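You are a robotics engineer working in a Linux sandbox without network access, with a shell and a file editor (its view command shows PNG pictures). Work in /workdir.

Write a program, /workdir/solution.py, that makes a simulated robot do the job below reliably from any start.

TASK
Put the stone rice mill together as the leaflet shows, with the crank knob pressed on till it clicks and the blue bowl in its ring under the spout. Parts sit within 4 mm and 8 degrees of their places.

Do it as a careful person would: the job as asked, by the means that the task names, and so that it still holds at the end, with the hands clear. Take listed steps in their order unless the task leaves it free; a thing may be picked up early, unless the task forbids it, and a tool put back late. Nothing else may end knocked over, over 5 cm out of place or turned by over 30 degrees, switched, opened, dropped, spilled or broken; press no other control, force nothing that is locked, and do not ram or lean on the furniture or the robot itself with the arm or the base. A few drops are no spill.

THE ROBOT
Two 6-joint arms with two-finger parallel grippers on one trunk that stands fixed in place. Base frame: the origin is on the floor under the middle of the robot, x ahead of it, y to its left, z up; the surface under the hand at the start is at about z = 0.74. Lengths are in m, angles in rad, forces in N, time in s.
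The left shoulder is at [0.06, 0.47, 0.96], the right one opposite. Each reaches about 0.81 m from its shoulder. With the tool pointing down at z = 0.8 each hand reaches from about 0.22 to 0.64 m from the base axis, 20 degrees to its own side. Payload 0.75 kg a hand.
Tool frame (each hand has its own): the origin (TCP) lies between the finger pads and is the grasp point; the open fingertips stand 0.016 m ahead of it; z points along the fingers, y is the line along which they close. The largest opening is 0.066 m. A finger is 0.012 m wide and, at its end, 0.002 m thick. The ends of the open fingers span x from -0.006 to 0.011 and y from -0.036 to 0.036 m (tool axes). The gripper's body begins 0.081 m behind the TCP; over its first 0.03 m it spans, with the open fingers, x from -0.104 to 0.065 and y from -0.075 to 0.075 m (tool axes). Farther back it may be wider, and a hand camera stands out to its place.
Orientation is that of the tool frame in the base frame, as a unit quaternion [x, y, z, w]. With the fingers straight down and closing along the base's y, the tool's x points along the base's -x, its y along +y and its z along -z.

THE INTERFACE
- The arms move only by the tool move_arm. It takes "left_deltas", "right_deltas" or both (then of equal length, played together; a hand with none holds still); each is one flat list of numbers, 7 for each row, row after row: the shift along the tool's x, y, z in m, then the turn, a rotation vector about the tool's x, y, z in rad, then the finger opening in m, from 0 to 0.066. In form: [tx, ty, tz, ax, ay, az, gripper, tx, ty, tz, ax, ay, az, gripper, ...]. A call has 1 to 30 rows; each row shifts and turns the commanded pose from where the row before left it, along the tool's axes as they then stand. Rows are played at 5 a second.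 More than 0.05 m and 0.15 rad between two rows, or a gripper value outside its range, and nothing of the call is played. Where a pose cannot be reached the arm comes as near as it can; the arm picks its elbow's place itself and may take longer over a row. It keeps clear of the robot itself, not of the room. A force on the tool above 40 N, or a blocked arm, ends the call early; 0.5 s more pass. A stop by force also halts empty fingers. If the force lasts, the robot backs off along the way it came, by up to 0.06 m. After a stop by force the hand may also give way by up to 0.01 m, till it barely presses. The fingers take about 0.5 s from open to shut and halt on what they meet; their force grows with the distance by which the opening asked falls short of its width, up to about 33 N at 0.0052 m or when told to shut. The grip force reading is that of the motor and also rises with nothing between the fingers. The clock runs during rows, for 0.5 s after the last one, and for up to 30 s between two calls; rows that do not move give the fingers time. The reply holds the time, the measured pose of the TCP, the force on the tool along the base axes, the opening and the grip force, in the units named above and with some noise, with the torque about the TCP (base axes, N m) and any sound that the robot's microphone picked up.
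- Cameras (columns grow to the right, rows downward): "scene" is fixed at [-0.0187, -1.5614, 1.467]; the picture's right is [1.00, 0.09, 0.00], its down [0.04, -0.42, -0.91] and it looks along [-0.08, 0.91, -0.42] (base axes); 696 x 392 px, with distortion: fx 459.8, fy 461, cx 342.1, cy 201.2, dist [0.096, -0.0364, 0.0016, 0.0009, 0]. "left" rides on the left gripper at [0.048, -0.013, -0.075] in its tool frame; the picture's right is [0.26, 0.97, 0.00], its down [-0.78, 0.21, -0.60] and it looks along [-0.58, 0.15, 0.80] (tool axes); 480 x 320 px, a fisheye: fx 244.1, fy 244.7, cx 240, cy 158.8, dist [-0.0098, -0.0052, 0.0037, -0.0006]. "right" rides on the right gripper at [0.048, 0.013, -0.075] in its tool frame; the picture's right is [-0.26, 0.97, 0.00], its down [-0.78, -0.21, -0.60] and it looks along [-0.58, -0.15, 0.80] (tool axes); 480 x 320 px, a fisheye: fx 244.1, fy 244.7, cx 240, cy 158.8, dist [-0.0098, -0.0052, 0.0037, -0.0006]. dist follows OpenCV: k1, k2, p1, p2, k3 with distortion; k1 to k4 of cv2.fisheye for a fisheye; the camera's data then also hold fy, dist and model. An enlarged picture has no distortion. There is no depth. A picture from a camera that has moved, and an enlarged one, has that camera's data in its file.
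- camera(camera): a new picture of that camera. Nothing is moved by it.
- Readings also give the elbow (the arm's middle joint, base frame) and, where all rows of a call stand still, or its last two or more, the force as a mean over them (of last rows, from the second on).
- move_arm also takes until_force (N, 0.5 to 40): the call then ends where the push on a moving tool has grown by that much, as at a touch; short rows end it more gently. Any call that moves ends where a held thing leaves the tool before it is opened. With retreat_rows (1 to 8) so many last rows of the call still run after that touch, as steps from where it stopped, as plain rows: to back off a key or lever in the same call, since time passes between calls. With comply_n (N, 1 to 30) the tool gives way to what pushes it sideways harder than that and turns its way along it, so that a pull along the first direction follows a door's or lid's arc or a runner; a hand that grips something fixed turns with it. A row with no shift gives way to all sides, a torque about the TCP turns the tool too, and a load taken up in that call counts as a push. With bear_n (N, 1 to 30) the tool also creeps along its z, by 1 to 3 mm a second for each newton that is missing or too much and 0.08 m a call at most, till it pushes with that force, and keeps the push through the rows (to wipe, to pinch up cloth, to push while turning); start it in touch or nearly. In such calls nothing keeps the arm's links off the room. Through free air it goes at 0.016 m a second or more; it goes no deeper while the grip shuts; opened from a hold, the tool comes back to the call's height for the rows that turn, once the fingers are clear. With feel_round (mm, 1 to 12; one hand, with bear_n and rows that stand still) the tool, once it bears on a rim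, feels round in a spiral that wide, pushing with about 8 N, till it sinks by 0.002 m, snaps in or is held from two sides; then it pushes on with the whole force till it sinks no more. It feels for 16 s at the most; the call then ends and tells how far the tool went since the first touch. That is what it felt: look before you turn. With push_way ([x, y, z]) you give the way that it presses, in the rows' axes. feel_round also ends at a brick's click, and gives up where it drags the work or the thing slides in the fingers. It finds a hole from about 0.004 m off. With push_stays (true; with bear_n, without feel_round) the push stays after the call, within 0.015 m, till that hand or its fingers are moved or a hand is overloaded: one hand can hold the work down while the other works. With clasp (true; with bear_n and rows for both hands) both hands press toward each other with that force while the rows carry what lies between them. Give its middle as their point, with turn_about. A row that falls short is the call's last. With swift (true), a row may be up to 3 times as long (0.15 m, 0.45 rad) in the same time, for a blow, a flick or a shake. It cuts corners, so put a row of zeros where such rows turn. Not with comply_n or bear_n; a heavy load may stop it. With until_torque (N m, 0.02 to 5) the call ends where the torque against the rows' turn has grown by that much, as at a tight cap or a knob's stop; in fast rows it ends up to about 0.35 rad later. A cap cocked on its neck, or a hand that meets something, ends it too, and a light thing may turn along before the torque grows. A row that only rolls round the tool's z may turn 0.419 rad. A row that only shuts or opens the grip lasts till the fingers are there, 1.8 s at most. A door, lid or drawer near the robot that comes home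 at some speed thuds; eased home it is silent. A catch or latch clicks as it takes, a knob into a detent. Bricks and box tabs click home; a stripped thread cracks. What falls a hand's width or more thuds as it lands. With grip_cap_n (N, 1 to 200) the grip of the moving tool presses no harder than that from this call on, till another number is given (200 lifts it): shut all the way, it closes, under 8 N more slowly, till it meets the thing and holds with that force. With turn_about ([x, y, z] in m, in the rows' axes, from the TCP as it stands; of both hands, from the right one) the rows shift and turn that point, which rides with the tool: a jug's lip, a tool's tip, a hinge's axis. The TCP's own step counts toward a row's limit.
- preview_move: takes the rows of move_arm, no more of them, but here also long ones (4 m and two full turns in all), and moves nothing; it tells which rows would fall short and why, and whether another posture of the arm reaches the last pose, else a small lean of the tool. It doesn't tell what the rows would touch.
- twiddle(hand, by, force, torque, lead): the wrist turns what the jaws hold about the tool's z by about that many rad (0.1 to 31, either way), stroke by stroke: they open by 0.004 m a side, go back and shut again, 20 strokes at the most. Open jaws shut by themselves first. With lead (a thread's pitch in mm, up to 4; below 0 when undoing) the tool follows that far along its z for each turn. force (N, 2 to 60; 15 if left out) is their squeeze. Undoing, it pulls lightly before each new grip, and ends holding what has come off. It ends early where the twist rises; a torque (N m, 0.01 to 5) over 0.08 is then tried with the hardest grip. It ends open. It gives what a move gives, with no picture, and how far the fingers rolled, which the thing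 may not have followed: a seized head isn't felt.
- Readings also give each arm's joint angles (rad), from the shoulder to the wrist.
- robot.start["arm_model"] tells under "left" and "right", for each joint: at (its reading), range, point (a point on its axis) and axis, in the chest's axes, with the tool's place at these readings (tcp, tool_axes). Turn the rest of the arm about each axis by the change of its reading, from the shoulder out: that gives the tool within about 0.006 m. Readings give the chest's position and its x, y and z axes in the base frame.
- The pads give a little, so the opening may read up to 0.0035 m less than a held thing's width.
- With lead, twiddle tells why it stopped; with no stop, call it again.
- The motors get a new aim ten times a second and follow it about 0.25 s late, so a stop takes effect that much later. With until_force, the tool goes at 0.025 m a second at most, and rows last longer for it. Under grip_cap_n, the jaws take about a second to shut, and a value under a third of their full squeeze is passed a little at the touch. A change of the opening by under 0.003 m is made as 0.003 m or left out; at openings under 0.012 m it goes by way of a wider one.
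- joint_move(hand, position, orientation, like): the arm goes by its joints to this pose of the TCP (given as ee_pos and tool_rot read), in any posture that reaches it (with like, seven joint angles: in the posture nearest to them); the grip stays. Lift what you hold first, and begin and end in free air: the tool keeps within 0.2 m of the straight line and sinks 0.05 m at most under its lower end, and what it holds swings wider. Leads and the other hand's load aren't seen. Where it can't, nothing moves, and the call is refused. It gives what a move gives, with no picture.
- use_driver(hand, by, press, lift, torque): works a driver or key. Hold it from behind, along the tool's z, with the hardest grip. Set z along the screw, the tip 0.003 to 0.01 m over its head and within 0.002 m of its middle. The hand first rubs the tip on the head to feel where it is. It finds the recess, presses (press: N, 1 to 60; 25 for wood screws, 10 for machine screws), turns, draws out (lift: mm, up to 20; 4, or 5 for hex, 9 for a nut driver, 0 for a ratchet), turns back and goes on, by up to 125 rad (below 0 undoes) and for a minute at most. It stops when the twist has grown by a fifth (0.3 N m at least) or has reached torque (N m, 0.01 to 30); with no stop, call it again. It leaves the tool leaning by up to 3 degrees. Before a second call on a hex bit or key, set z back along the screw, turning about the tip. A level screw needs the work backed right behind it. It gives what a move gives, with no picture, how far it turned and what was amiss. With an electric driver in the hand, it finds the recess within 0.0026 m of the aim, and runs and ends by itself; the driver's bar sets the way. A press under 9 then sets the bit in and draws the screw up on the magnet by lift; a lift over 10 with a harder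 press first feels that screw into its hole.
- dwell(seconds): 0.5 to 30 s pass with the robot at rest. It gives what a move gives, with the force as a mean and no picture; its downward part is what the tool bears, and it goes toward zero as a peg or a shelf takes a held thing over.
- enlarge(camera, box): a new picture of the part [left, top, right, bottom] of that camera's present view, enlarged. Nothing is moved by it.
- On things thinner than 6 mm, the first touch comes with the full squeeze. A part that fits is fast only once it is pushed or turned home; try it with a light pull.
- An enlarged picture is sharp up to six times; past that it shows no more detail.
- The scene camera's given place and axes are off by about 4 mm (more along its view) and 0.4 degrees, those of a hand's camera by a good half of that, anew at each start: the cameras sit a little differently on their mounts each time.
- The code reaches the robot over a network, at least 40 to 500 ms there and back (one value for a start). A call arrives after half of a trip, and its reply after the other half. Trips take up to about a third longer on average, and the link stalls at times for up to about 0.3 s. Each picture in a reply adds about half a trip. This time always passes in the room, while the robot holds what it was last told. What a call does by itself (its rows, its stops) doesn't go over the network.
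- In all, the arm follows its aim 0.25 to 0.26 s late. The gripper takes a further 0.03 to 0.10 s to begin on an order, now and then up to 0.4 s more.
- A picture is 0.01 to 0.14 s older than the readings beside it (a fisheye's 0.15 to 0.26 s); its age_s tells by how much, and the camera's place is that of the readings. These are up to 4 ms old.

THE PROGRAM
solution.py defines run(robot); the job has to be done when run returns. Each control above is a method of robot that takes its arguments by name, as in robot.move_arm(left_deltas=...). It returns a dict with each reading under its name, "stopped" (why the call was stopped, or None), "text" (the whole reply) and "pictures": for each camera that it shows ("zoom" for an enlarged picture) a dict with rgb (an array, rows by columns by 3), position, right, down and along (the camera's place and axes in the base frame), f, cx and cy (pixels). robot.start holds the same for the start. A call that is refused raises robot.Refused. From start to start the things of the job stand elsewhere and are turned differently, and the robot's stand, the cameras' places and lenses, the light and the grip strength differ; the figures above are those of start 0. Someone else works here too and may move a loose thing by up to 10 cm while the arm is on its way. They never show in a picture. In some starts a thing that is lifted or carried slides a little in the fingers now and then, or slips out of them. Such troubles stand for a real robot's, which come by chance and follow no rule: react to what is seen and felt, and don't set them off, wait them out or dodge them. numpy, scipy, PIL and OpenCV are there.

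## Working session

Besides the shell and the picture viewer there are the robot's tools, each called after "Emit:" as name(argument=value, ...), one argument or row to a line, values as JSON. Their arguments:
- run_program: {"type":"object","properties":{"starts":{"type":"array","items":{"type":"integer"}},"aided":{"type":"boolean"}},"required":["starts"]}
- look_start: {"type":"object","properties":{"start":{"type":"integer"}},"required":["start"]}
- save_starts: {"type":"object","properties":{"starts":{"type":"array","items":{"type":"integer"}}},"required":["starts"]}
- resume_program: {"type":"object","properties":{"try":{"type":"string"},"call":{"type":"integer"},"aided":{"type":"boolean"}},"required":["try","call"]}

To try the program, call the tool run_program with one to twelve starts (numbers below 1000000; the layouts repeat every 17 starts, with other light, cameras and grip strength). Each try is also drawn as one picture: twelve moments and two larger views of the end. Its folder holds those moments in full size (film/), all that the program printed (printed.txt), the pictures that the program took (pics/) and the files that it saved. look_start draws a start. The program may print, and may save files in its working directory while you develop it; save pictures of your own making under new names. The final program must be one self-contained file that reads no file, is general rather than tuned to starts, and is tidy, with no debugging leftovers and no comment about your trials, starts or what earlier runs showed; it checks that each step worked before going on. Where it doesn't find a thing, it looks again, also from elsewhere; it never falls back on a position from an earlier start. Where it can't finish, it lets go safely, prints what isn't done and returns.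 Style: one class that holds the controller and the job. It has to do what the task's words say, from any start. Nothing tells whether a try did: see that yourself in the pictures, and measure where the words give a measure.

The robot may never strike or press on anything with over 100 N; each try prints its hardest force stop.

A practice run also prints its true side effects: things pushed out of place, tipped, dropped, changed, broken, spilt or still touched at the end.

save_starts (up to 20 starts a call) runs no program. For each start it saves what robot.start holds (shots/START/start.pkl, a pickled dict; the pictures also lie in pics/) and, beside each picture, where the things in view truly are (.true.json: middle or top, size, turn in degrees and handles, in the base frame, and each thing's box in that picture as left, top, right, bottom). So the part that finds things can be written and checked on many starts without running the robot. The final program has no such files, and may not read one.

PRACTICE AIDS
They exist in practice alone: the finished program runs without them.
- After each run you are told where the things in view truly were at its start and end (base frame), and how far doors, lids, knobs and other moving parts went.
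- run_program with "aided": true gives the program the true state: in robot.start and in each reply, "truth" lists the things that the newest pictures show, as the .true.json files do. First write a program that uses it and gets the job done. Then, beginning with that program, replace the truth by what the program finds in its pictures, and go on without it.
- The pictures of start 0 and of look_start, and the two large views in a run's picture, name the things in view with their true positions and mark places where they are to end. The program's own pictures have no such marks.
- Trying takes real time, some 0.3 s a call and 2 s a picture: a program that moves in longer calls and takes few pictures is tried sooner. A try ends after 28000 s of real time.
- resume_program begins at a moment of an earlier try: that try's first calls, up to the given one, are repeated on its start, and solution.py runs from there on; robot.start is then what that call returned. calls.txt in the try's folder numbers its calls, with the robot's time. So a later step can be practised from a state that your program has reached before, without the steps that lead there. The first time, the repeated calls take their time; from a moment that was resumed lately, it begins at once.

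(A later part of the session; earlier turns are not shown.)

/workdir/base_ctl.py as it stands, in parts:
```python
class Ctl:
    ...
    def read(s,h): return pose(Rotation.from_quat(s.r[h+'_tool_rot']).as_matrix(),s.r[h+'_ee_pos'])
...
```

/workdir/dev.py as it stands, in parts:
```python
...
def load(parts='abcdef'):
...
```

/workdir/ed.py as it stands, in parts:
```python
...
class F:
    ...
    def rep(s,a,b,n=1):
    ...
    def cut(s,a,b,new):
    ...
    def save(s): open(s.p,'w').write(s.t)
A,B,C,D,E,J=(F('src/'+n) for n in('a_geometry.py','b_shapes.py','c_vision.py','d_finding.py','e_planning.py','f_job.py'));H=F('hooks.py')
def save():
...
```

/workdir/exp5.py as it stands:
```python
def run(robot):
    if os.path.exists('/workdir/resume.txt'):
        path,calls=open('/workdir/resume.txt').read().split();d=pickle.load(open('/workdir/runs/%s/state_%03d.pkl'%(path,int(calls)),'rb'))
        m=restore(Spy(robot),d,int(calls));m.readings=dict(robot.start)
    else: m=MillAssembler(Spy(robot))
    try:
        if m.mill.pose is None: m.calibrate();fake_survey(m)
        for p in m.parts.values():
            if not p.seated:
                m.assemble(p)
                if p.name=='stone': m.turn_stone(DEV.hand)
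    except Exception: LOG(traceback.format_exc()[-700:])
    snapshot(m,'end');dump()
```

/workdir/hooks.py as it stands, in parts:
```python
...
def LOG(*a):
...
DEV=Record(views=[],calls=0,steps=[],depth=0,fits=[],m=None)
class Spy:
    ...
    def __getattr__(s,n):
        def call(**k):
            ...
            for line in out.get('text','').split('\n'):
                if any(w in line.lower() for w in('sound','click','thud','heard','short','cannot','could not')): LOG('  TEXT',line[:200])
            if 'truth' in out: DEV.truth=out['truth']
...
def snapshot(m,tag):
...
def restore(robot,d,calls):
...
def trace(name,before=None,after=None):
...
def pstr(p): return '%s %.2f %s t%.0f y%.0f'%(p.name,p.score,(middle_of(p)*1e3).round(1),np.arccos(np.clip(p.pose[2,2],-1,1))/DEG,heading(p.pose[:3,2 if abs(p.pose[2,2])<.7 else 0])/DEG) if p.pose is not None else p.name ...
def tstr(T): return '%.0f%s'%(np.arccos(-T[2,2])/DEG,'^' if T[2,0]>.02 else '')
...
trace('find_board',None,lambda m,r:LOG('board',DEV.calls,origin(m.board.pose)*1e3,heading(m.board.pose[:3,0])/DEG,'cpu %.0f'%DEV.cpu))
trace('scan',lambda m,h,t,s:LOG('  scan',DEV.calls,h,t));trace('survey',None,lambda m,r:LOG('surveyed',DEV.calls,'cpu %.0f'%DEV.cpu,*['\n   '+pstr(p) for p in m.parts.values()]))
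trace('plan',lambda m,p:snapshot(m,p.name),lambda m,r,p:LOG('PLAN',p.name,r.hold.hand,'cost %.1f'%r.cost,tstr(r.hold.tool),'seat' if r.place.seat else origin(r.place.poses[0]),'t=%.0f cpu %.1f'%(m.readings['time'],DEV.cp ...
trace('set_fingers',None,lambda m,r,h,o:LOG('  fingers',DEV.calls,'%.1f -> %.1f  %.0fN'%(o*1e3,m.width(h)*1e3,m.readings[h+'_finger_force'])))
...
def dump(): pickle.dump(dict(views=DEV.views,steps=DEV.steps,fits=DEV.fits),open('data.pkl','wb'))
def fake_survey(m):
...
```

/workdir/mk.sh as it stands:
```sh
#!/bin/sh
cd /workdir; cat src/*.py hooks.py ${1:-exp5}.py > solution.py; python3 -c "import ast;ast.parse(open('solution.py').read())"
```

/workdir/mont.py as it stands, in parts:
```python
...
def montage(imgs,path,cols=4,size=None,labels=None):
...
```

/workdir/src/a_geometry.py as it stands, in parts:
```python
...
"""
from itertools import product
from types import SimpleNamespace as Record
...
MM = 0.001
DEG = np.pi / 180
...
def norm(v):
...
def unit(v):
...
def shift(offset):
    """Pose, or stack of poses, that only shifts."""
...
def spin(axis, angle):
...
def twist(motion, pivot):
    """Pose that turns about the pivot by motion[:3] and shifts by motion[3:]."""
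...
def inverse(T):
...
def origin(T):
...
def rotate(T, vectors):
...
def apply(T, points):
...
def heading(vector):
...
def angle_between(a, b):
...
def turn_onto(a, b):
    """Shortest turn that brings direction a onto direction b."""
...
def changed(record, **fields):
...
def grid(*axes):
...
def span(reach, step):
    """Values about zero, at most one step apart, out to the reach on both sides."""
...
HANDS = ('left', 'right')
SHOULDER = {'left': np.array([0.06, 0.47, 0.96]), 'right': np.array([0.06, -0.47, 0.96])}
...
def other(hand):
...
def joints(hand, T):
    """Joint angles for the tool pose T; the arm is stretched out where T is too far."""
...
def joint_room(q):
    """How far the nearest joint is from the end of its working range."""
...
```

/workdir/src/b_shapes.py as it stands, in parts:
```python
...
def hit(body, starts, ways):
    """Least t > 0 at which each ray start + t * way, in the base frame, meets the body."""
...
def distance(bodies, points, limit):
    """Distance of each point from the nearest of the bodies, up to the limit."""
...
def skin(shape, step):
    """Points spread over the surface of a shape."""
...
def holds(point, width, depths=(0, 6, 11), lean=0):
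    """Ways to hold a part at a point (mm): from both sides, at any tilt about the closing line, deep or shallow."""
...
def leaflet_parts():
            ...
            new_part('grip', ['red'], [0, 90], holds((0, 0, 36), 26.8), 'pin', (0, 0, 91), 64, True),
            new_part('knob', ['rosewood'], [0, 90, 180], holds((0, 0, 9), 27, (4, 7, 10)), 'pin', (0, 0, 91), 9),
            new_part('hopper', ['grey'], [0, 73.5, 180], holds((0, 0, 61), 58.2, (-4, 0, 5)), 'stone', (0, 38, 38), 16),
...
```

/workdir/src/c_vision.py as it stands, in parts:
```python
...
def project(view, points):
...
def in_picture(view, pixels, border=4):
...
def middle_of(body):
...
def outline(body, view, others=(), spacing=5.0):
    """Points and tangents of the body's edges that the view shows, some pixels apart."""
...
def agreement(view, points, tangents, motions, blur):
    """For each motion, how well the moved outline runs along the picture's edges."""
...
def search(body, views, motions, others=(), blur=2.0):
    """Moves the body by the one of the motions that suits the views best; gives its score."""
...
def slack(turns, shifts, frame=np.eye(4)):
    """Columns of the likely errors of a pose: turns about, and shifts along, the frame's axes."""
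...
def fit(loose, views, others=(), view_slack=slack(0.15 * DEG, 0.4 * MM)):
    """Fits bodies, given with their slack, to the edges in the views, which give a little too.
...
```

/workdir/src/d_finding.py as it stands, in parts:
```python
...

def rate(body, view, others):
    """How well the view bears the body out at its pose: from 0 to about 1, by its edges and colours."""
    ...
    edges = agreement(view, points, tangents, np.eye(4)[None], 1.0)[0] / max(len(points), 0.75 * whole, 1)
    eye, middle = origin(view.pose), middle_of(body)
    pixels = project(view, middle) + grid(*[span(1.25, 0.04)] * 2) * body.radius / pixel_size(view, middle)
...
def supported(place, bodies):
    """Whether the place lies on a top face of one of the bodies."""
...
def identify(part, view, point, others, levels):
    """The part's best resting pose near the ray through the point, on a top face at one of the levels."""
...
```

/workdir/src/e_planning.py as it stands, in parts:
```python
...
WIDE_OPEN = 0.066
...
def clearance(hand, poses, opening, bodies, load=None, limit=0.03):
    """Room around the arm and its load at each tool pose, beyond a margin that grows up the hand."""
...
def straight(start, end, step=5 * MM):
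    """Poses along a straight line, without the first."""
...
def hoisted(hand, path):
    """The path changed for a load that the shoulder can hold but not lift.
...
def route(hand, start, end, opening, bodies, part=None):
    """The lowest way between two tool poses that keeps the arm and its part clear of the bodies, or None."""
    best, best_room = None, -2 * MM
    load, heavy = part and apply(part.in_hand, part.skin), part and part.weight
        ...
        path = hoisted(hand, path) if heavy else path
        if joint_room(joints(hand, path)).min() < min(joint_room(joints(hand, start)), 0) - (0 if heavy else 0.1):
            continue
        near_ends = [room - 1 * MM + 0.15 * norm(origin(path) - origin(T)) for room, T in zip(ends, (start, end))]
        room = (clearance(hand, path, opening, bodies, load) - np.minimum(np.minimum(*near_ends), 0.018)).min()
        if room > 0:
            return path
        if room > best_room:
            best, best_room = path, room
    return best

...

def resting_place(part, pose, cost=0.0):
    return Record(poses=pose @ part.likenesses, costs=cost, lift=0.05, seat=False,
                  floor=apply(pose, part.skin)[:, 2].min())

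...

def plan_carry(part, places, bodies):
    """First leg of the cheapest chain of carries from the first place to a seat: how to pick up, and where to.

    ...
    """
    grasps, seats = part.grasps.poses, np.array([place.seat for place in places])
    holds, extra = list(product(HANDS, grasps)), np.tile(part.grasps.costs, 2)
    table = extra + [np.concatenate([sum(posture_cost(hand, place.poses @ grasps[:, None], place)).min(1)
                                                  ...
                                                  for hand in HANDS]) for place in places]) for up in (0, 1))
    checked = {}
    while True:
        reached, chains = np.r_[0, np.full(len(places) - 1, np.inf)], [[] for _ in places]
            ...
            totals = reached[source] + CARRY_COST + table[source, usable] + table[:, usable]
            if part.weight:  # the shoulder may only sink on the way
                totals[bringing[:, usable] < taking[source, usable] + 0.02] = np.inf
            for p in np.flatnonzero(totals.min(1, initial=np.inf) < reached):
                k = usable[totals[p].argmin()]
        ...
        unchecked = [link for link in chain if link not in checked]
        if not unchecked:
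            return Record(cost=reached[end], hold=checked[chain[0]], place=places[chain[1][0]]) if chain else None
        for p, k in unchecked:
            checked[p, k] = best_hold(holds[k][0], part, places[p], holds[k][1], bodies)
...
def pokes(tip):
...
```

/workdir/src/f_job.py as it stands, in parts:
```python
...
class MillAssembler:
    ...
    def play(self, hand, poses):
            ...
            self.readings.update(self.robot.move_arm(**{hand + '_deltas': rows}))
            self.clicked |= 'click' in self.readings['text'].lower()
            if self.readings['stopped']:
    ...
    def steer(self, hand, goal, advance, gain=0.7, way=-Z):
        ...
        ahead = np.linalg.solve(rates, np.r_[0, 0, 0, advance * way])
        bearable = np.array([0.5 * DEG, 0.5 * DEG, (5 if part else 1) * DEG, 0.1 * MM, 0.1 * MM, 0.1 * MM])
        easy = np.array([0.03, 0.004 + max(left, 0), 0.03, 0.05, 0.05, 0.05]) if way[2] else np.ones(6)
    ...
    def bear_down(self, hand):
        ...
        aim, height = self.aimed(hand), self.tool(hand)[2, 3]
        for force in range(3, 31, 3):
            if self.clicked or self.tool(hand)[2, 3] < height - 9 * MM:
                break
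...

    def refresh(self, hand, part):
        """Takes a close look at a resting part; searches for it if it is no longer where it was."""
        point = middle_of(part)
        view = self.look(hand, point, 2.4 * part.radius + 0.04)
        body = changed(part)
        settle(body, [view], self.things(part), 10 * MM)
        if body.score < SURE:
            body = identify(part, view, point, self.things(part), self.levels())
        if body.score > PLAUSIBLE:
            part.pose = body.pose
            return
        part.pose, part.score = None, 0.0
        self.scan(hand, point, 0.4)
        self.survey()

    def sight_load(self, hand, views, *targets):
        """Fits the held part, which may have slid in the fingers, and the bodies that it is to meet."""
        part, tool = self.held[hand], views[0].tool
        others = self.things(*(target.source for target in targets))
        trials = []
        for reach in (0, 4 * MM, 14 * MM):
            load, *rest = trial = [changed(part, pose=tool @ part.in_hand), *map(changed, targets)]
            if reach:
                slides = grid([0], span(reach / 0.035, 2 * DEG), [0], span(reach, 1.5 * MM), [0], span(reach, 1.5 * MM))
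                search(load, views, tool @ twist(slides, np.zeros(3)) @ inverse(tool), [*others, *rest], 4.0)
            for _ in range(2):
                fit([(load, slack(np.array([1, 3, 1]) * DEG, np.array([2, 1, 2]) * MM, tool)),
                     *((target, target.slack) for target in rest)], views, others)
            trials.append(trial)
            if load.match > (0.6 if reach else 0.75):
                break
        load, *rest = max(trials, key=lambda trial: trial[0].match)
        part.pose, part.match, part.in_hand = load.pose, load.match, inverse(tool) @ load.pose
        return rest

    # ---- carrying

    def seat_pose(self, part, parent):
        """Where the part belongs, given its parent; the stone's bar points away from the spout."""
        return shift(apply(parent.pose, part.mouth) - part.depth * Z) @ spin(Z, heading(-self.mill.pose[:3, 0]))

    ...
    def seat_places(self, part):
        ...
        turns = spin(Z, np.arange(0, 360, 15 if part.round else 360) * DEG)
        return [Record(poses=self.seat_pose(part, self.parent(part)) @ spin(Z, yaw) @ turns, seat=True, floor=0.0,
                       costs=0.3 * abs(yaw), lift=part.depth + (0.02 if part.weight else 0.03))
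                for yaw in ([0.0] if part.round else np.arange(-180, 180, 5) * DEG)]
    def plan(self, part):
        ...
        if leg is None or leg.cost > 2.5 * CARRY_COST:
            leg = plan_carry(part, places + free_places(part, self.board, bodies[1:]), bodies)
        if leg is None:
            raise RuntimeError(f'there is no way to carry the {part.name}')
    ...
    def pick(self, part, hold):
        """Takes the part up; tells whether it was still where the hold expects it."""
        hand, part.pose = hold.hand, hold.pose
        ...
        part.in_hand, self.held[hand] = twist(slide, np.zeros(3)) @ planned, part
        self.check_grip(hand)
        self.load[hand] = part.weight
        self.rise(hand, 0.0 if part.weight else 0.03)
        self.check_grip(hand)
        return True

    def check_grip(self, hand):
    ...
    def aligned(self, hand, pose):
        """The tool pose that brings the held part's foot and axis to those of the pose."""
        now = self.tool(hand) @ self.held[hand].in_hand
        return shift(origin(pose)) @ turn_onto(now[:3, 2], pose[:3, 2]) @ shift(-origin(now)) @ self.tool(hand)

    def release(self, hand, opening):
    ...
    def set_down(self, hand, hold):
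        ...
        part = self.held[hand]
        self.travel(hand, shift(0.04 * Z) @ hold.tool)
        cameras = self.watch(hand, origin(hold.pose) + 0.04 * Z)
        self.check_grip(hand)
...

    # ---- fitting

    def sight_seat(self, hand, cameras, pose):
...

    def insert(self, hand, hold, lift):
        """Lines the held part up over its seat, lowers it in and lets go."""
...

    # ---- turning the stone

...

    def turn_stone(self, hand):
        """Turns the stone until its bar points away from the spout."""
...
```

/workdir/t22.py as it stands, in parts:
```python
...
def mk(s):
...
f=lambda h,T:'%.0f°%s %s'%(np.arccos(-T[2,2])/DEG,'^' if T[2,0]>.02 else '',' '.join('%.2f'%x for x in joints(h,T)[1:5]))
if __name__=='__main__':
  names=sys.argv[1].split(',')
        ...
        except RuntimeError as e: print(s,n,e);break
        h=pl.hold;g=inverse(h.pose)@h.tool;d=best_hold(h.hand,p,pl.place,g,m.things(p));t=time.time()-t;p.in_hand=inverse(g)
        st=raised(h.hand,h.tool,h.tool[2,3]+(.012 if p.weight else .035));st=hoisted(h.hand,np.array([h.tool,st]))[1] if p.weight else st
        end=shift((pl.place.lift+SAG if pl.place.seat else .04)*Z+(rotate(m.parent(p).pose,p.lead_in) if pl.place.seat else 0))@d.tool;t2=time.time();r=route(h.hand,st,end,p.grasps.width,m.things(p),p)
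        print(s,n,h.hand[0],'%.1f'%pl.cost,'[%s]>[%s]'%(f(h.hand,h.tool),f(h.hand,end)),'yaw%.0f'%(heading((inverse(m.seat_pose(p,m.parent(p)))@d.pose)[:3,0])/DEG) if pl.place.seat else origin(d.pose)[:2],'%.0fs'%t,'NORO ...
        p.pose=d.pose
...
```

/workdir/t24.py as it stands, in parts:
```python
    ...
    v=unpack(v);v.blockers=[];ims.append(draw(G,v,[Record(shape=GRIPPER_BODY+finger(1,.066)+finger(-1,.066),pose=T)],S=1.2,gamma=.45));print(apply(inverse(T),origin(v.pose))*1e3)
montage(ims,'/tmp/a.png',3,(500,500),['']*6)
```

```bash
cd /workdir; export OMP_NUM_THREADS=1; cp -r src src_c5a; python3 - <<'E'
from ed import *
# planner
E.rep("""        near_ends = [room - 1 * MM + 0.15 * norm(origin(path) - origin(T)) for room, T in zip(ends, (start, end))]
        room = (clearance(hand, path, opening, bodies, load) - np.minimum(np.minimum(*near_ends), 0.018)).min()
        if room > 0:
            return path
        if room > best_room:
            best, best_room = path, room
""","""        tight = np.minimum(*(room - 1 * MM + 0.15 * norm(origin(path) - origin(T)) for room, T in zip(ends, (start, end))))
        room = clearance(hand, path, opening, bodies, load)
        spare = (room - np.minimum(tight, 18 * MM)).min()
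        if spare > 0:
            return path
        if spare > most_spare and (room - np.minimum(tight, 5 * MM)).min() > -2 * MM:
            best, most_spare = path, spare
""").rep("best, best_room = None, -2 * MM","best, most_spare = None, -np.inf")
E.rep("""def resting_place(part, pose, cost=0.0):
    return Record(poses=pose @ part.likenesses, costs=cost, lift=0.05, seat=False,
""","""def resting_place(part, pose, cost=0.0, dragged=False):
    return Record(poses=pose @ part.likenesses, costs=cost, lift=0.05, seat=False, dragged=dragged,
""")
E.rep("def plan_carry(",'''def drag_places(part, bodies):
    """Ways to turn a heavy part where it rests, and to draw it toward an arm, without lifting it."""
    spot = origin(part.pose)
    inward = min(((shoulder - spot) * [1, 1, 0] for shoulder in SHOULDER.values()), key=norm)
    places = []
    for pull, yaw in product((0, 0.04, 0.08, 0.12), span(100, 20) * DEG):
        pose = twist(np.r_[yaw * Z, pull * unit(inward)], spot) @ part.pose
        points = apply(straight(part.pose, pose, 0.03), part.skin) + 8 * MM * Z
        if supported(origin(pose), bodies) and distance(bodies, points, 0.01).min() > 5 * MM:
            places.append(resting_place(part, pose, 4 * pull + 0.2 * abs(yaw), dragged=True))
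    return places


def plan_carry(''')
E.rep("""            if part.weight:  # the shoulder may only sink on the way
                totals[bringing[:, usable] < taking[source, usable] + 0.02] = np.inf
""","""            if part.weight:  # the shoulder may only sink while it bears the part
                totals[np.where(dragged[:, None], source > 0, bringing[:, usable] < taking[source, usable] + 0.02)] = np.inf
""").rep("""    grasps, seats = part.grasps.poses, np.array([place.seat for place in places])
""","""    grasps, (seats, dragged) = part.grasps.poses, np.array([(place.seat, place.dragged) for place in places]).T
""").rep("""        if not unchecked:
            return Record(cost=reached[end], hold=checked[chain[0]], place=places[chain[1][0]]) if chain else None
""","""        if not chain:
            return None
        if not unchecked:
            return Record(cost=reached[end], take=checked[chain[0]], leave=checked[chain[1]], place=places[chain[1][0]])
""").rep("how to pick up, and where to.","how to take the part and leave it.")
B.rep("'pin', (0, 0, 91), 9)","'pin', (0, 0, 91), 8)")
# job
J.rep("self.clicked |= 'click' in self.readings['text'].lower()","self.clicked |= bool(re.search(r'heard.*(click|snap)', self.readings['text'], re.IGNORECASE))")
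A.rep("from itertools import product","import re\nfrom itertools import product")
J.rep("(5 if part else 1) * DEG","(5 if part and part.round else 1) * DEG")
J.rep("for force in range(3, 31, 3):","for force in range(4, 25, 2):").rep("height - 9 * MM","height - 8 * MM")
J.cut("    def refresh(self, hand, part):","    def sight_load(",'''    def refresh(self, hand, part):
        """Takes a close look at a resting part; searches for it if it is no longer where it was."""
        point = middle_of(part)
        view = self.look(hand, point, 2.4 * part.radius + 0.04)
        body = changed(part)
        settle(body, [view], self.things(part), 10 * MM)
        if body.score < SURE:
            body = identify(part, view, point, self.things(part), self.levels())
        if body.score > PLAUSIBLE:
            part.pose = body.pose
        else:
            self.seek(part, point)

    def seek(self, part, point):
        """Searches for a part that is lost, first around the point."""
        part.pose, part.score = None, 0.0
        for hand in sorted(HANDS, key=lambda hand: norm(SHOULDER[hand] - point)):
            if part.score <= SURE and self.visit(hand, point):
                self.scan(hand, point, 0.35)
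        self.survey()

    def review(self):
        """Makes sure, from where the arms are parked, that the things are still where they were."""
        for hand in HANDS:
            self.park(hand)
        self.survey()
        for part in self.parts.values():
            point, others = middle_of(part), self.things(part)
            hand = 'left' if point[1] > -0.03 else 'right'
            if not part.seated and self.faces(hand, point):
                view, body = self.look(hand, point, 3 * part.radius + 0.05), changed(part)
                if share_in_view(part, view, others) > 0.7:
                    settle(body, [view], others, 8 * MM)
                    if body.score < PLAUSIBLE:
                        self.seek(part, point)

    def faces(self, hand, point):
        """Whether the point lies well within the view of the hand's camera."""
        local = apply(inverse(self.camera_on(hand, self.tool(hand))), point)
        return (abs(angle_between(local, Z) * unit(local[:2])) < [0.85, 0.55]).all()

''')
D.cut("def rate(body, view, others):","    eye, middle = origin(view.pose), middle_of(body)",'''def share_in_view(body, view, others):
    """How much of the body's outline the view shows."""
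    shown = in_picture(view, project(view, outline(body, view, others)[0])).sum()
    return shown / max(1, len(outline(body, changed(view, blockers=[]))[0]))


def rate(body, view, others):
    """How well the view bears the body out at its pose: from 0 to about 1, by its edges and colours."""
    points, tangents = outline(body, view, others)
    whole = len(outline(body, changed(view, blockers=[]))[0])
    edges = agreement(view, points, tangents, np.eye(4)[None], 1.0)[0] / max(len(points), 0.75 * whole, 1)
''')
J.rep("""seat=True, floor=0.0,
                       costs=0.3 * abs(yaw), lift""","""seat=True, dragged=False,
                       floor=0.0, costs=0.3 * (abs(yaw) + (yaw != 0)), lift""")
J.rep("""            leg = plan_carry(part, places + free_places(part, self.board, bodies[1:]), bodies)
""","""            places += free_places(part, self.board, bodies[2:]) + (drag_places(part, bodies) if part.weight else [])
            leg = plan_carry(part, places, bodies)
""")
J.rep("""        self.check_grip(hand)
        self.load[hand] = part.weight
        self.rise(hand, 0.0 if part.weight else 0.03)
        self.check_grip(hand)
        return True
""","""        self.check_grip(hand)
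        return True
""").rep("Takes the part up; tells","Takes hold of the part; tells")
J.rep("""        \"\"\"The tool pose that brings the held part's foot and axis to those of the pose.\"\"\"
        now = self.tool(hand) @ self.held[hand].in_hand
        return shift(origin(pose)) @ turn_onto(now[:3, 2], pose[:3, 2]) @ shift(-origin(now)) @ self.tool(hand)
""","""        \"\"\"The tool pose that brings the held part to the pose; a round part's turn about its axis is left as it is.\"\"\"
        part = self.held[hand]
        now = self.tool(hand) @ part.in_hand
        if part.round:
            pose = shift(origin(pose)) @ turn_onto(now[:3, 2], pose[:3, 2]) @ shift(-origin(now)) @ now
        return pose @ inverse(part.in_hand)
""")
J.rep("""        self.travel(hand, shift(0.04 * Z) @ hold.tool)
        cameras = self.watch(hand, origin(hold.pose) + 0.04 * Z)""","""        self.travel(hand, shift(0.04 * Z) @ hold.tool)
        cameras = self.watch(hand, origin(hold.pose) + 0.04 * Z)""")
J.rep("    # ---- fitting\n",'''    def drag(self, hand, hold):
        """Slides the held part over the board, with half of its weight taken off."""
        self.load[hand] = self.held[hand].weight / 2
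        self.follow(hand, shift(SAG * Z) @ straight(self.tool(hand), hold.tool), 0.004)
        self.release(hand, hold.opening)

    # ---- fitting
''')
J.cut("    def insert(self, hand, hold, lift):","    # ---- turning the stone",'''    def lower_in(self, hand, goal):
        """Lowers the held part into its seat by feel, and frees it where it sticks."""
        part = self.held[hand]
        self.approach(hand, shift((part.depth - 0.5 * MM) * Z) @ goal)
        left, tries = self.press(hand, goal, 3 * MM), 0
        while left > 2 * MM and tries < 3:
            before = left
            self.wiggle(hand, (2 + tries) * MM)
            left = self.press(hand, goal, 1.5 * MM)
            tries = 0 if left < before - 2 * MM else tries + 1
        if part.name == 'knob' and left < part.depth - 2 * MM:
            self.bear_down(hand)

    def insert(self, hand, hold, lift):
        """Lines the held part up over its seat, lowers it in and lets go."""
        part = self.held[hand]
        aside = rotate(self.parent(part).pose, part.lead_in)
        self.travel(hand, shift(aside + (lift + SAG) * Z) @ hold.tool)
        cameras = self.watch(hand, origin(hold.pose) + part.depth * Z)
        goal = shift((part.depth + 12 * MM) * Z) @ self.sight_seat(hand, cameras, hold.pose)
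        self.approach(hand, shift(aside) @ goal)
        if aside.any():
            self.approach(hand, goal, -unit(aside))
        self.lower_in(hand, self.sight_seat(hand, cameras, hold.pose))
        miss = self.miss(hand, self.sight_seat(hand, cameras, hold.pose))
        if (miss[5] < -2 * MM or norm(miss[3:]) > 6 * MM) and not (part.name == 'knob' and self.clicked):
            raise RuntimeError(f'the {part.name} did not go in')
        self.release(hand, hold.opening)
        seat = self.seat_pose(part, self.parent(part))
        part.pose = seat @ spin(Z, heading(rotate(inverse(seat), part.pose[:3, 0])))
        self.confirm(part, cameras[-1])

    def confirm(self, part, hand):
        """Checks by sight that the part has stayed in its seat."""
        body, parent = changed(part), changed(self.parent(part))
        others = self.things(part, self.parent(part))
        view = self.look(hand, apply(parent.pose, part.mouth), 3 * part.radius + 0.06)
        heights = grid(span(3 * MM, 1 * MM), span(3 * MM, 1 * MM), np.arange(-3 * MM, part.depth, 1 * MM))
        search(body, [view], shift(heights), [parent, *others])
        fit([(body, slack(1 * DEG, 1 * MM)), (parent, slack(0.5 * DEG, 1 * MM))], [view], others)
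        part.seated = body.match > 0.35 and (body.pose - self.seat_pose(part, parent))[2, 3] < 3.5 * MM
        if not part.seated:
            part.pose = body.pose
            raise RuntimeError(f'the {part.name} did not stay in its seat')

    def press_knob(self):
        """Presses the knob, which sits on the pin, with shut fingers until it clicks."""
        knob = self.parts['knob']
        hand, touch = best_poke(pokes(21 * MM * Z), knob.pose[None], 0.02 * Z, self.things())
        self.park(other(hand))
        self.opening[hand] = 0.0
        self.travel(hand, shift(0.04 * Z) @ knob.pose @ touch)
        body = changed(knob)
        views = [self.look(camera, middle_of(knob), 0.11) for camera in self.watch(hand, middle_of(knob))]
        fit([(body, slack(0, 2 * MM))], views, self.things(knob))
        self.approach(hand, shift(6 * MM * Z) @ body.pose @ touch)
        self.press(hand, body.pose @ touch, 3 * MM)
        self.bear_down(hand)
        self.rise(hand, 0.03)
        if not self.clicked:
            raise RuntimeError('the knob did not click')

''')
J.cut("    def turn_stone(self, hand):",None,'''    def turn_stone(self, tolerance):
        """Turns the stone until its bar points away from the spout."""
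        hand = min(HANDS, key=lambda hand: norm(SHOULDER[hand] - origin(self.mill.pose)))
        self.visit(hand, apply(self.parts['stone'].pose, 0.04 * Z))
        for _ in range(9):
            left = self.sight_stone(hand, 15 * DEG)
            if abs(left) < tolerance:
                return
            hand = self.push_bar(np.clip(left, -65 * DEG, 65 * DEG))
        raise RuntimeError('the stone could not be turned to its place')

    # ---- the whole job

    def still_holds(self, hand):
        """Whether the part is still in the fingers, by their opening and by sight."""
        part = self.held[hand]
        if self.width(hand) < part.grasps.width - 6 * MM:
            return False
        view = self.load_view(hand, hand, np.zeros((0, 3)))
        self.sight_load(hand, [view])
        return part.grasps.width > 6 * MM or rate(part, view, self.things()) > PLAUSIBLE

    def deliver(self, leg):
        """Takes the held part to the leg's end. If that keeps failing, a light part is put back to be taken anew."""
        hand, part = leg.take.hand, self.held[leg.take.hand]
        self.load[hand] = part.weight
        for number in range(7 if part.weight else 4):
            try:
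                self.rise(hand, (part.depth if number else 0.0) + (0.0 if part.weight else 0.03))
                self.check_grip(hand)
                if number == 3 and not part.weight:
                    return self.set_down(hand, leg.take)
                return self.insert(hand, leg.leave, leg.place.lift) if leg.place.seat else self.set_down(hand, leg.leave)
            except RuntimeError as trouble:
                if not self.held[hand] or not self.still_holds(hand):
                    raise
                print(f'Trying again: {trouble}.')
        raise RuntimeError(f'the {part.name} could not be brought to its place')

    def assemble(self, part):
        """Brings the part to its seat, leg by leg."""
        for _ in range(7):
            if part.seated:
                return
            self.review()
            leg = self.plan(part)
            if self.pick(part, leg.take):
                self.clicked &= part.name != 'knob'
                if leg.place.dragged:
                    self.drag(leg.take.hand, leg.leave)
                else:
                    self.deliver(leg)
        raise RuntimeError(f'the {part.name} does not get to its seat')

    def let_go(self, hand):
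        """Lowers what the hand holds onto whatever is below, opens the fingers and lifts the hand clear."""
        part = self.held[hand]
        if part and self.still_holds(hand):
            points = apply(self.tool(hand) @ part.in_hand, part.skin)
            drop = min(hit(body, points, -Z + 0 * points).min() for body in self.things())
            self.press(hand, shift(-min(drop, 0.3) * Z) @ self.tool(hand), 3 * MM)
        if part:
            self.release(hand, min(part.grasps.width + 0.02, WIDE_OPEN))
            part.pose, part.score = None, 0.0
        elif clearance(hand, self.tool(hand), self.width(hand), self.things()) < 0.02:
            self.load[hand] = 0.0
            self.rise(hand, 0.05)

    def clear_hands(self):
        """Leaves both hands empty and out of the way, as far as that can be done."""
        for step, hand in product((self.let_go, self.let_go, self.park, self.park), HANDS):
            try:
                step(hand)
            except (RuntimeError, self.robot.Refused) as trouble:
                print(f'While clearing the hands: {trouble}.')

    def persist(self, step, *arguments):
        """Does the step; after a trouble it clears the hands and tries again. Tells whether it worked."""
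        for _ in range(5):
            try:
                step(*arguments)
                return True
            except (RuntimeError, self.robot.Refused) as trouble:
                print(f'Trouble: {trouble}.')
                self.clear_hands()
        return False

    def steps(self):
        """The job's steps in their order, each with what it achieves."""
        yield 'calibrating on the mill base', self.calibrate
        yield 'finding the board', self.find_board
        for part in self.parts.values():
            yield f'fitting the {part.name}', partial(self.assemble, part)
            if part.name == 'stone':
                yield 'turning the stone to its place', partial(self.turn_stone, 1.2 * DEG)
            if part.name == 'knob':
                yield 'pressing the knob till it clicks', lambda: self.clicked or self.press_knob()
        yield 'checking the turn of the stone', partial(self.turn_stone, 1.8 * DEG)

    def run(self):
        steps = list(self.steps())
        while steps and self.persist(steps[0][1]):
            steps.pop(0)
        self.clear_hands()
        print(f"Not done: {', '.join(name for name, _ in steps)}." if steps else 'The mill is put together.')


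def run(robot):
    MillAssembler(robot).run()
''')
J.rep("    def persist(self, step, *arguments):","    def persist(self, step):").rep("step(*arguments)","step()")
A.rep("import re\n","import re\nfrom functools import partial\n")
H.rep("r.hold.hand,'cost %.1f'%r.cost,tstr(r.hold.tool),'seat' if","r.take.hand,'cost %.1f'%r.cost,tstr(r.take.tool),'drag' if r.place.dragged else 'seat' if")
H.rep("trace('plan',lambda m,p:snapshot(m,p.name),","trace('review',lambda m:snapshot(m,''));trace('seek',lambda m,p,x:LOG('  SEEK',p.name,x));trace('plan',None,")
H.rep("trace('survey',None,lambda m,r:LOG('surveyed',DEV.calls,'cpu %.0f'%DEV.cpu,*['\\n   '+pstr(p) for p in m.parts.values()]))",
 "trace('survey',lambda m:DEV.__setattr__('sc',[p for p in m.parts.values() if p.score<1]),lambda m,r:DEV.sc and LOG('surveyed',DEV.calls,'cpu %.0f'%DEV.cpu,*['\\n   '+pstr(p) for p in DEV.sc]))")
H.rep("'sound','click',","'sound','click','snap',")
H.t+='''
def print(*a): LOG('PRINT',*a)
def a_confirm(m,r,p,h): DEV.fits.append(DEV.fit);b,par=DEV.fit[0];LOG('  confirm#%d %s %.2f/%d %.2f'%(len(DEV.fits)-1,p.name,b.match,b.seen,par.match),((origin(b.pose)-origin(m.seat_pose(p,par)))*1e3).round(1))
trace('confirm',None,a_confirm)
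_settle=settle
def settle(body,views,others,reach):
    _settle(body,views,others,reach)
    if reach==8*MM: DEV.fits.append(DEV.fit);LOG('    review#%d'%(len(DEV.fits)-1),pstr(body))
'''
save()
open('exp5.py','w').write('''
FAKE=1
def run(robot):
    if os.path.exists('/workdir/resume.txt'):
        path,calls=open('/workdir/resume.txt').read().split();d=pickle.load(open('/workdir/runs/%s/state_%03d.pkl'%(path,int(calls)),'rb'))
        m=restore(Spy(robot),d,int(calls));m.readings=dict(robot.start);m.calibrate=m.find_board=lambda:0
        if m.parts['pin'].seated: ts=m.turn_stone;m.turn_stone=lambda t:t>1.5*DEG and ts(t)
    else:
        m=MillAssembler(Spy(robot))
        if FAKE: m.find_board=lambda:fake_survey(m)
    try: m.run()
    except Exception: LOG(traceback.format_exc()[-700:])
    snapshot(m,'end');dump()
''')
E
sed -i 's/h=pl.hold;g=inverse(h.pose)@h.tool;d=best_hold(h.hand,p,pl.place,g,m.things(p))/h=pl.take;g=inverse(h.pose)@h.tool;d=pl.leave/; s/r=route(h.hand,st,end/r=st[None] if pl.place.dragged else route(h.hand,st,end/; s/print(s,n,h.hand\[0\],/print(s,n,h.hand[0],"drag"*pl.place.dragged,/' t22.py
(python3 t22.py stone 2 3 8 7 > /tmp/a.txt & python3 t22.py stone 11 12 16 5 > /tmp/b.txt; wait; cat /tmp/a.txt /tmp/b.txt)
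```

```text
2 stone l drag 6.3 [25° 1.03 0.77 0.45 1.29]>[25° 0.71 1.25 0.16 0.76] [0.65 0.36] 2s route q2min 0.73 off 28 0s
2 stone l  2.9 [30° 0.74 1.37 0.27 0.53]>[30° 0.77 0.78 0.19 1.10] yaw-35 0s route q2min 0.78 off 0 1s
3 stone l  4.7 [10° 0.66 1.43 0.10 0.89]>[10° 0.74 1.15 0.16 1.34] [0.36 0.05] 2s route q2min 0.90 off 0 1s
3 stone r  2.7 [30° 0.73 1.40 -0.00 0.49]>[30° 0.75 0.81 0.00 1.05] yaw-45 0s route q2min 0.49 off 0 2s
8 stone l  5.7 [30° 0.68 1.50 -0.63 0.72]>[30° 0.96 0.81 0.05 0.85] [ 0.36 -0.14] 2s route q2min 0.47 off 0 1s
8 stone r  2.8 [20° 0.52 1.73 0.45 0.88]>[20° 0.74 0.78 0.01 1.27] yaw-50 0s NOROUTE 3s
7 stone l  3.3 [30° 0.82 1.22 0.12 0.58]>[30° 0.85 0.64 -0.01 1.13] yaw55 1s route q2min 0.64 off 0 1s
11 stone l  3.9 [5° 0.79 1.19 -0.05 1.09]>[5° 0.83 0.97 0.07 1.39] [ 0.31 -0.02] 2s route q2min 0.97 off 0 0s
11 stone r  2.0 [5° 0.69 1.36 -0.00 1.00]>[5° 0.71 0.78 0.07 1.59] yaw0 0s route q2min 0.78 off 0 1s
12 stone l  5.1 [10° 0.79 1.18 -0.03 0.99]>[10° 0.87 0.90 0.12 1.50] [0.36 0.02] 2s route q2min 0.55 off 0 2s
12 stone r  2.9 [30° 0.71 1.45 0.43 0.55]>[30° 0.73 0.85 0.11 1.05] yaw-40 0s route q2min 0.85 off 0 2s
16 stone l  5.3 [15° 0.66 1.45 -0.03 0.77]>[15° 0.72 1.20 0.24 1.35] [0.36 0.07] 1s route q2min 0.92 off 0 1s
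16 stone r  3.3 [35° 0.77 1.36 -0.02 0.40]>[35° 0.79 0.78 0.18 0.99] yaw-35 1s route q2min 0.78 off 0 1s
5 stone l  3.8 [30° 0.59 1.67 -0.35 0.39]>[30° 0.79 0.74 0.04 1.09] yaw-130 1s route q2min 0.74 off 0 1s
```

```bash
cd /workdir; export OMP_NUM_THREADS=1; cat > top.py <<'E'
from t22 import *
def top(m,extra=()):
    im=np.full((420,330,3),255,np.uint8);px=lambda P:np.c_[(P[:,0]-.2)*600,(.4-P[:,1])*600].astype(int)
    for b,c in[(m.board,(220,200,160)),(m.mill,(90,90,90))]+[(p,(200,0,0)) for p in m.parts.values()]:
        for x,y in px(apply(b.pose,skin(b.shape,.012 if b is m.board else .004))): cv2.circle(im,(x,y),1,c,-1)
    for n,p in m.parts.items(): cv2.putText(im,n,tuple(px(origin(p.pose)[None])[0]),0,.4,(0,0,255))
    for h in HANDS:
        for r in(.55,.6,.65): cv2.circle(im,tuple(px(SHOULDER[h][None])[0]),int(r*600),(0,180,0) if h=='left' else(0,180,255))
    for P in extra:
        for x,y in px(P): cv2.circle(im,(x,y),2,(255,0,255),-1)
    return im
if __name__=='__main__':
    ims=[]
    for s in map(int,sys.argv[1:]):
        m=mk(s);p=m.parts['stone'];ims.append(top(m,[np.array([origin(q.poses[0]) for q in free_places(p,m.board,m.things(p)[2:])])]))
    montage(ims,'/tmp/a.png',len(ims),(330,420),sys.argv[1:])
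E
python3 top.py 3 8 12 16
```

```text
(no output)
```

View /tmp/a.png

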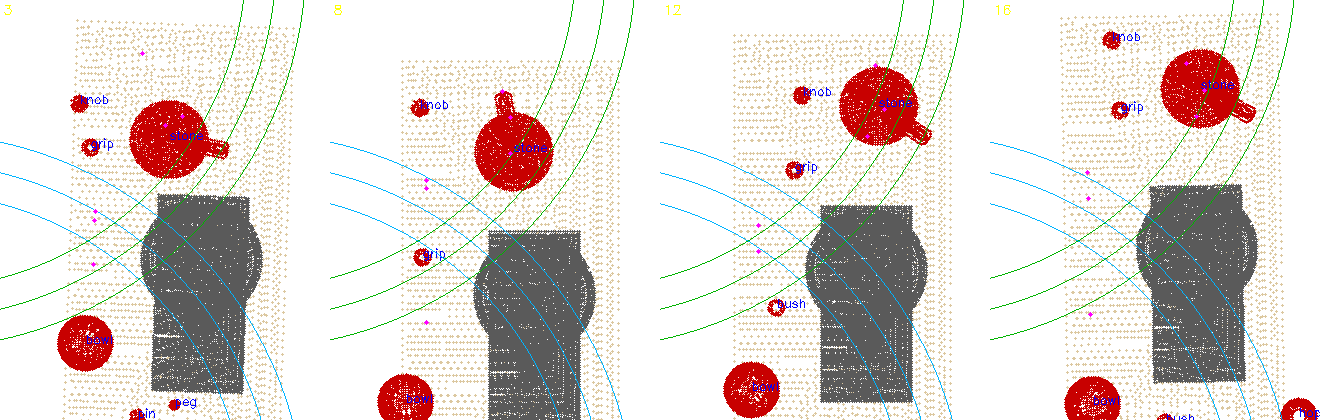

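```bash
cd /workdir; export OMP_NUM_THREADS=1; python3 - <<'E'
from ed import *
E.rep("""        if joint_room(joints(hand, path)).min() < min(joint_room(joints(hand, start)), 0) - (0 if heavy else 0.1):
            continue
""","""        q = joints(hand, path)
        if joint_room(q).min() < min(joint_room(q[0]), 0) - 0.1 or heavy and q[:, 2].min() < min(0.7, *q[[0, -1], 2]) - 0.08:
            continue
""")
E.rep("""        if not unchecked:
            return Record(cost=reached[end], take=checked[chain[0]], leave=checked[chain[1]], place=places[chain[1][0]])
""","""        if not unchecked:
            legs = [Record(cost=reached[end], take=checked[a], leave=checked[b], place=places[b[0]])
                    for a, b in zip(chain[::2], chain[1::2])]
            blocked = [i for i, leg in enumerate(legs) if part.weight and not can_hoist(part, leg, bodies)]
            if not blocked:
                return legs[0]
            p, k = chain[max(1, 2 * blocked[0])]
            table[np.ix_(norm(spots - spots[p]) < 0.01, [hand == holds[k][0] for hand, _ in holds])] += np.inf
""")
E.rep("    checked = {}\n","    spots, checked = np.array([origin(place.poses[0]) for place in places]), {}\n")
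E.rep("def plan_carry(",'''def can_hoist(part, leg, bodies):
    """Whether there is a way for a heavy part along the leg."""
    hand, load = leg.take.hand, changed(part, in_hand=inverse(leg.take.tool) @ leg.take.pose)
    start = hoisted(hand, shift(np.outer([0, 0.012], Z)) @ leg.take.tool)[1]
    end = shift(leg.place.lift * Z) @ leg.leave.tool
    return leg.place.dragged or route(hand, start, end, part.grasps.width, bodies, load) is not None


def plan_carry(''')
save()
E
(python3 t22.py stone 3 8  > /tmp/a.txt & python3 t22.py stone 11 12 16  > /tmp/b.txt; wait; cat /tmp/a.txt /tmp/b.txt)
```

```text
3 stone l  4.7 [10° 0.66 1.43 0.10 0.89]>[10° 0.74 1.15 0.16 1.34] [0.36 0.05] 5s route q2min 0.90 off 0 1s
3 stone r  2.7 [30° 0.73 1.40 -0.00 0.49]>[30° 0.75 0.81 0.00 1.05] yaw-45 2s route q2min 0.62 off 0 2s
8 stone l  6.4 [25° 0.69 1.44 -0.48 0.78]>[25° 0.75 1.19 0.37 1.45] [0.36 0.09] 9s route q2min 1.19 off 0 0s
8 stone r  3.8 [35° 0.79 1.32 -0.05 0.42]>[35° 0.81 0.74 -0.58 1.38] yaw70 3s route q2min 0.74 off 0 1s
11 stone l  3.9 [5° 0.79 1.19 -0.05 1.09]>[5° 0.83 0.97 0.07 1.39] [ 0.31 -0.02] 6s route q2min 0.97 off 0 1s
11 stone r  2.0 [5° 0.69 1.36 -0.00 1.00]>[5° 0.71 0.78 0.07 1.59] yaw0 2s route q2min 0.78 off 0 1s
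12 stone l  6.7 [10° 0.79 1.18 -0.03 0.99]>[10° 0.84 0.96 -0.15 1.25] [0.57 0.22] 13s route q2min 0.96 off 0 0s
12 stone l  4.9 [45° 0.80 1.38 -1.00 0.88]>[45° 0.88 0.68 0.04 0.79] yaw-135 3s route q2min 0.68 off 0 1s
16 stone l  5.3 [15° 0.66 1.45 -0.03 0.77]>[15° 0.72 1.20 0.24 1.35] [0.36 0.07] 3s route q2min 0.92 off 0 1s
16 stone r  3.3 [35° 0.77 1.36 -0.02 0.40]>[35° 0.79 0.78 0.18 0.99] yaw-35 2s route q2min 0.78 off 0 1s
```

```bash
cd /workdir; rm -f resume.txt; ./mk.sh; cat > sm.sh <<'E'
#!/bin/sh
# short summary of logs: ./sm.sh 025 [starts...]
r=$1; shift; for d in runs/${r}_start${1:-*}; do echo "== $d"; grep -E 'PLAN|PRINT|SEEK|TEXT|Error|File|confirm|push_bar|wiggle' $d/log.txt | sed -E 's/ cpu.*//; s/PLAN /\n/; s/ cost / /; s/PRINT/\n  !/; s/ +wiggle.*/ w/; s/ +confirm#([0-9]+) [a-z]+/ ok#\1/; s/ +push_bar/ push/; s/ +TEXT/ /; s/\(the readings.*//; s/  +/ /g' | cut -c1-170 | tr -d '\r' | awk 'NF{ if ($0 ~ /^ [^!]/) printf "%s", $0; else printf "\n%s", $0} END{print ""}' | grep -v '^$'; done
E
chmod +x sm.sh
```

```text
(no output)
```

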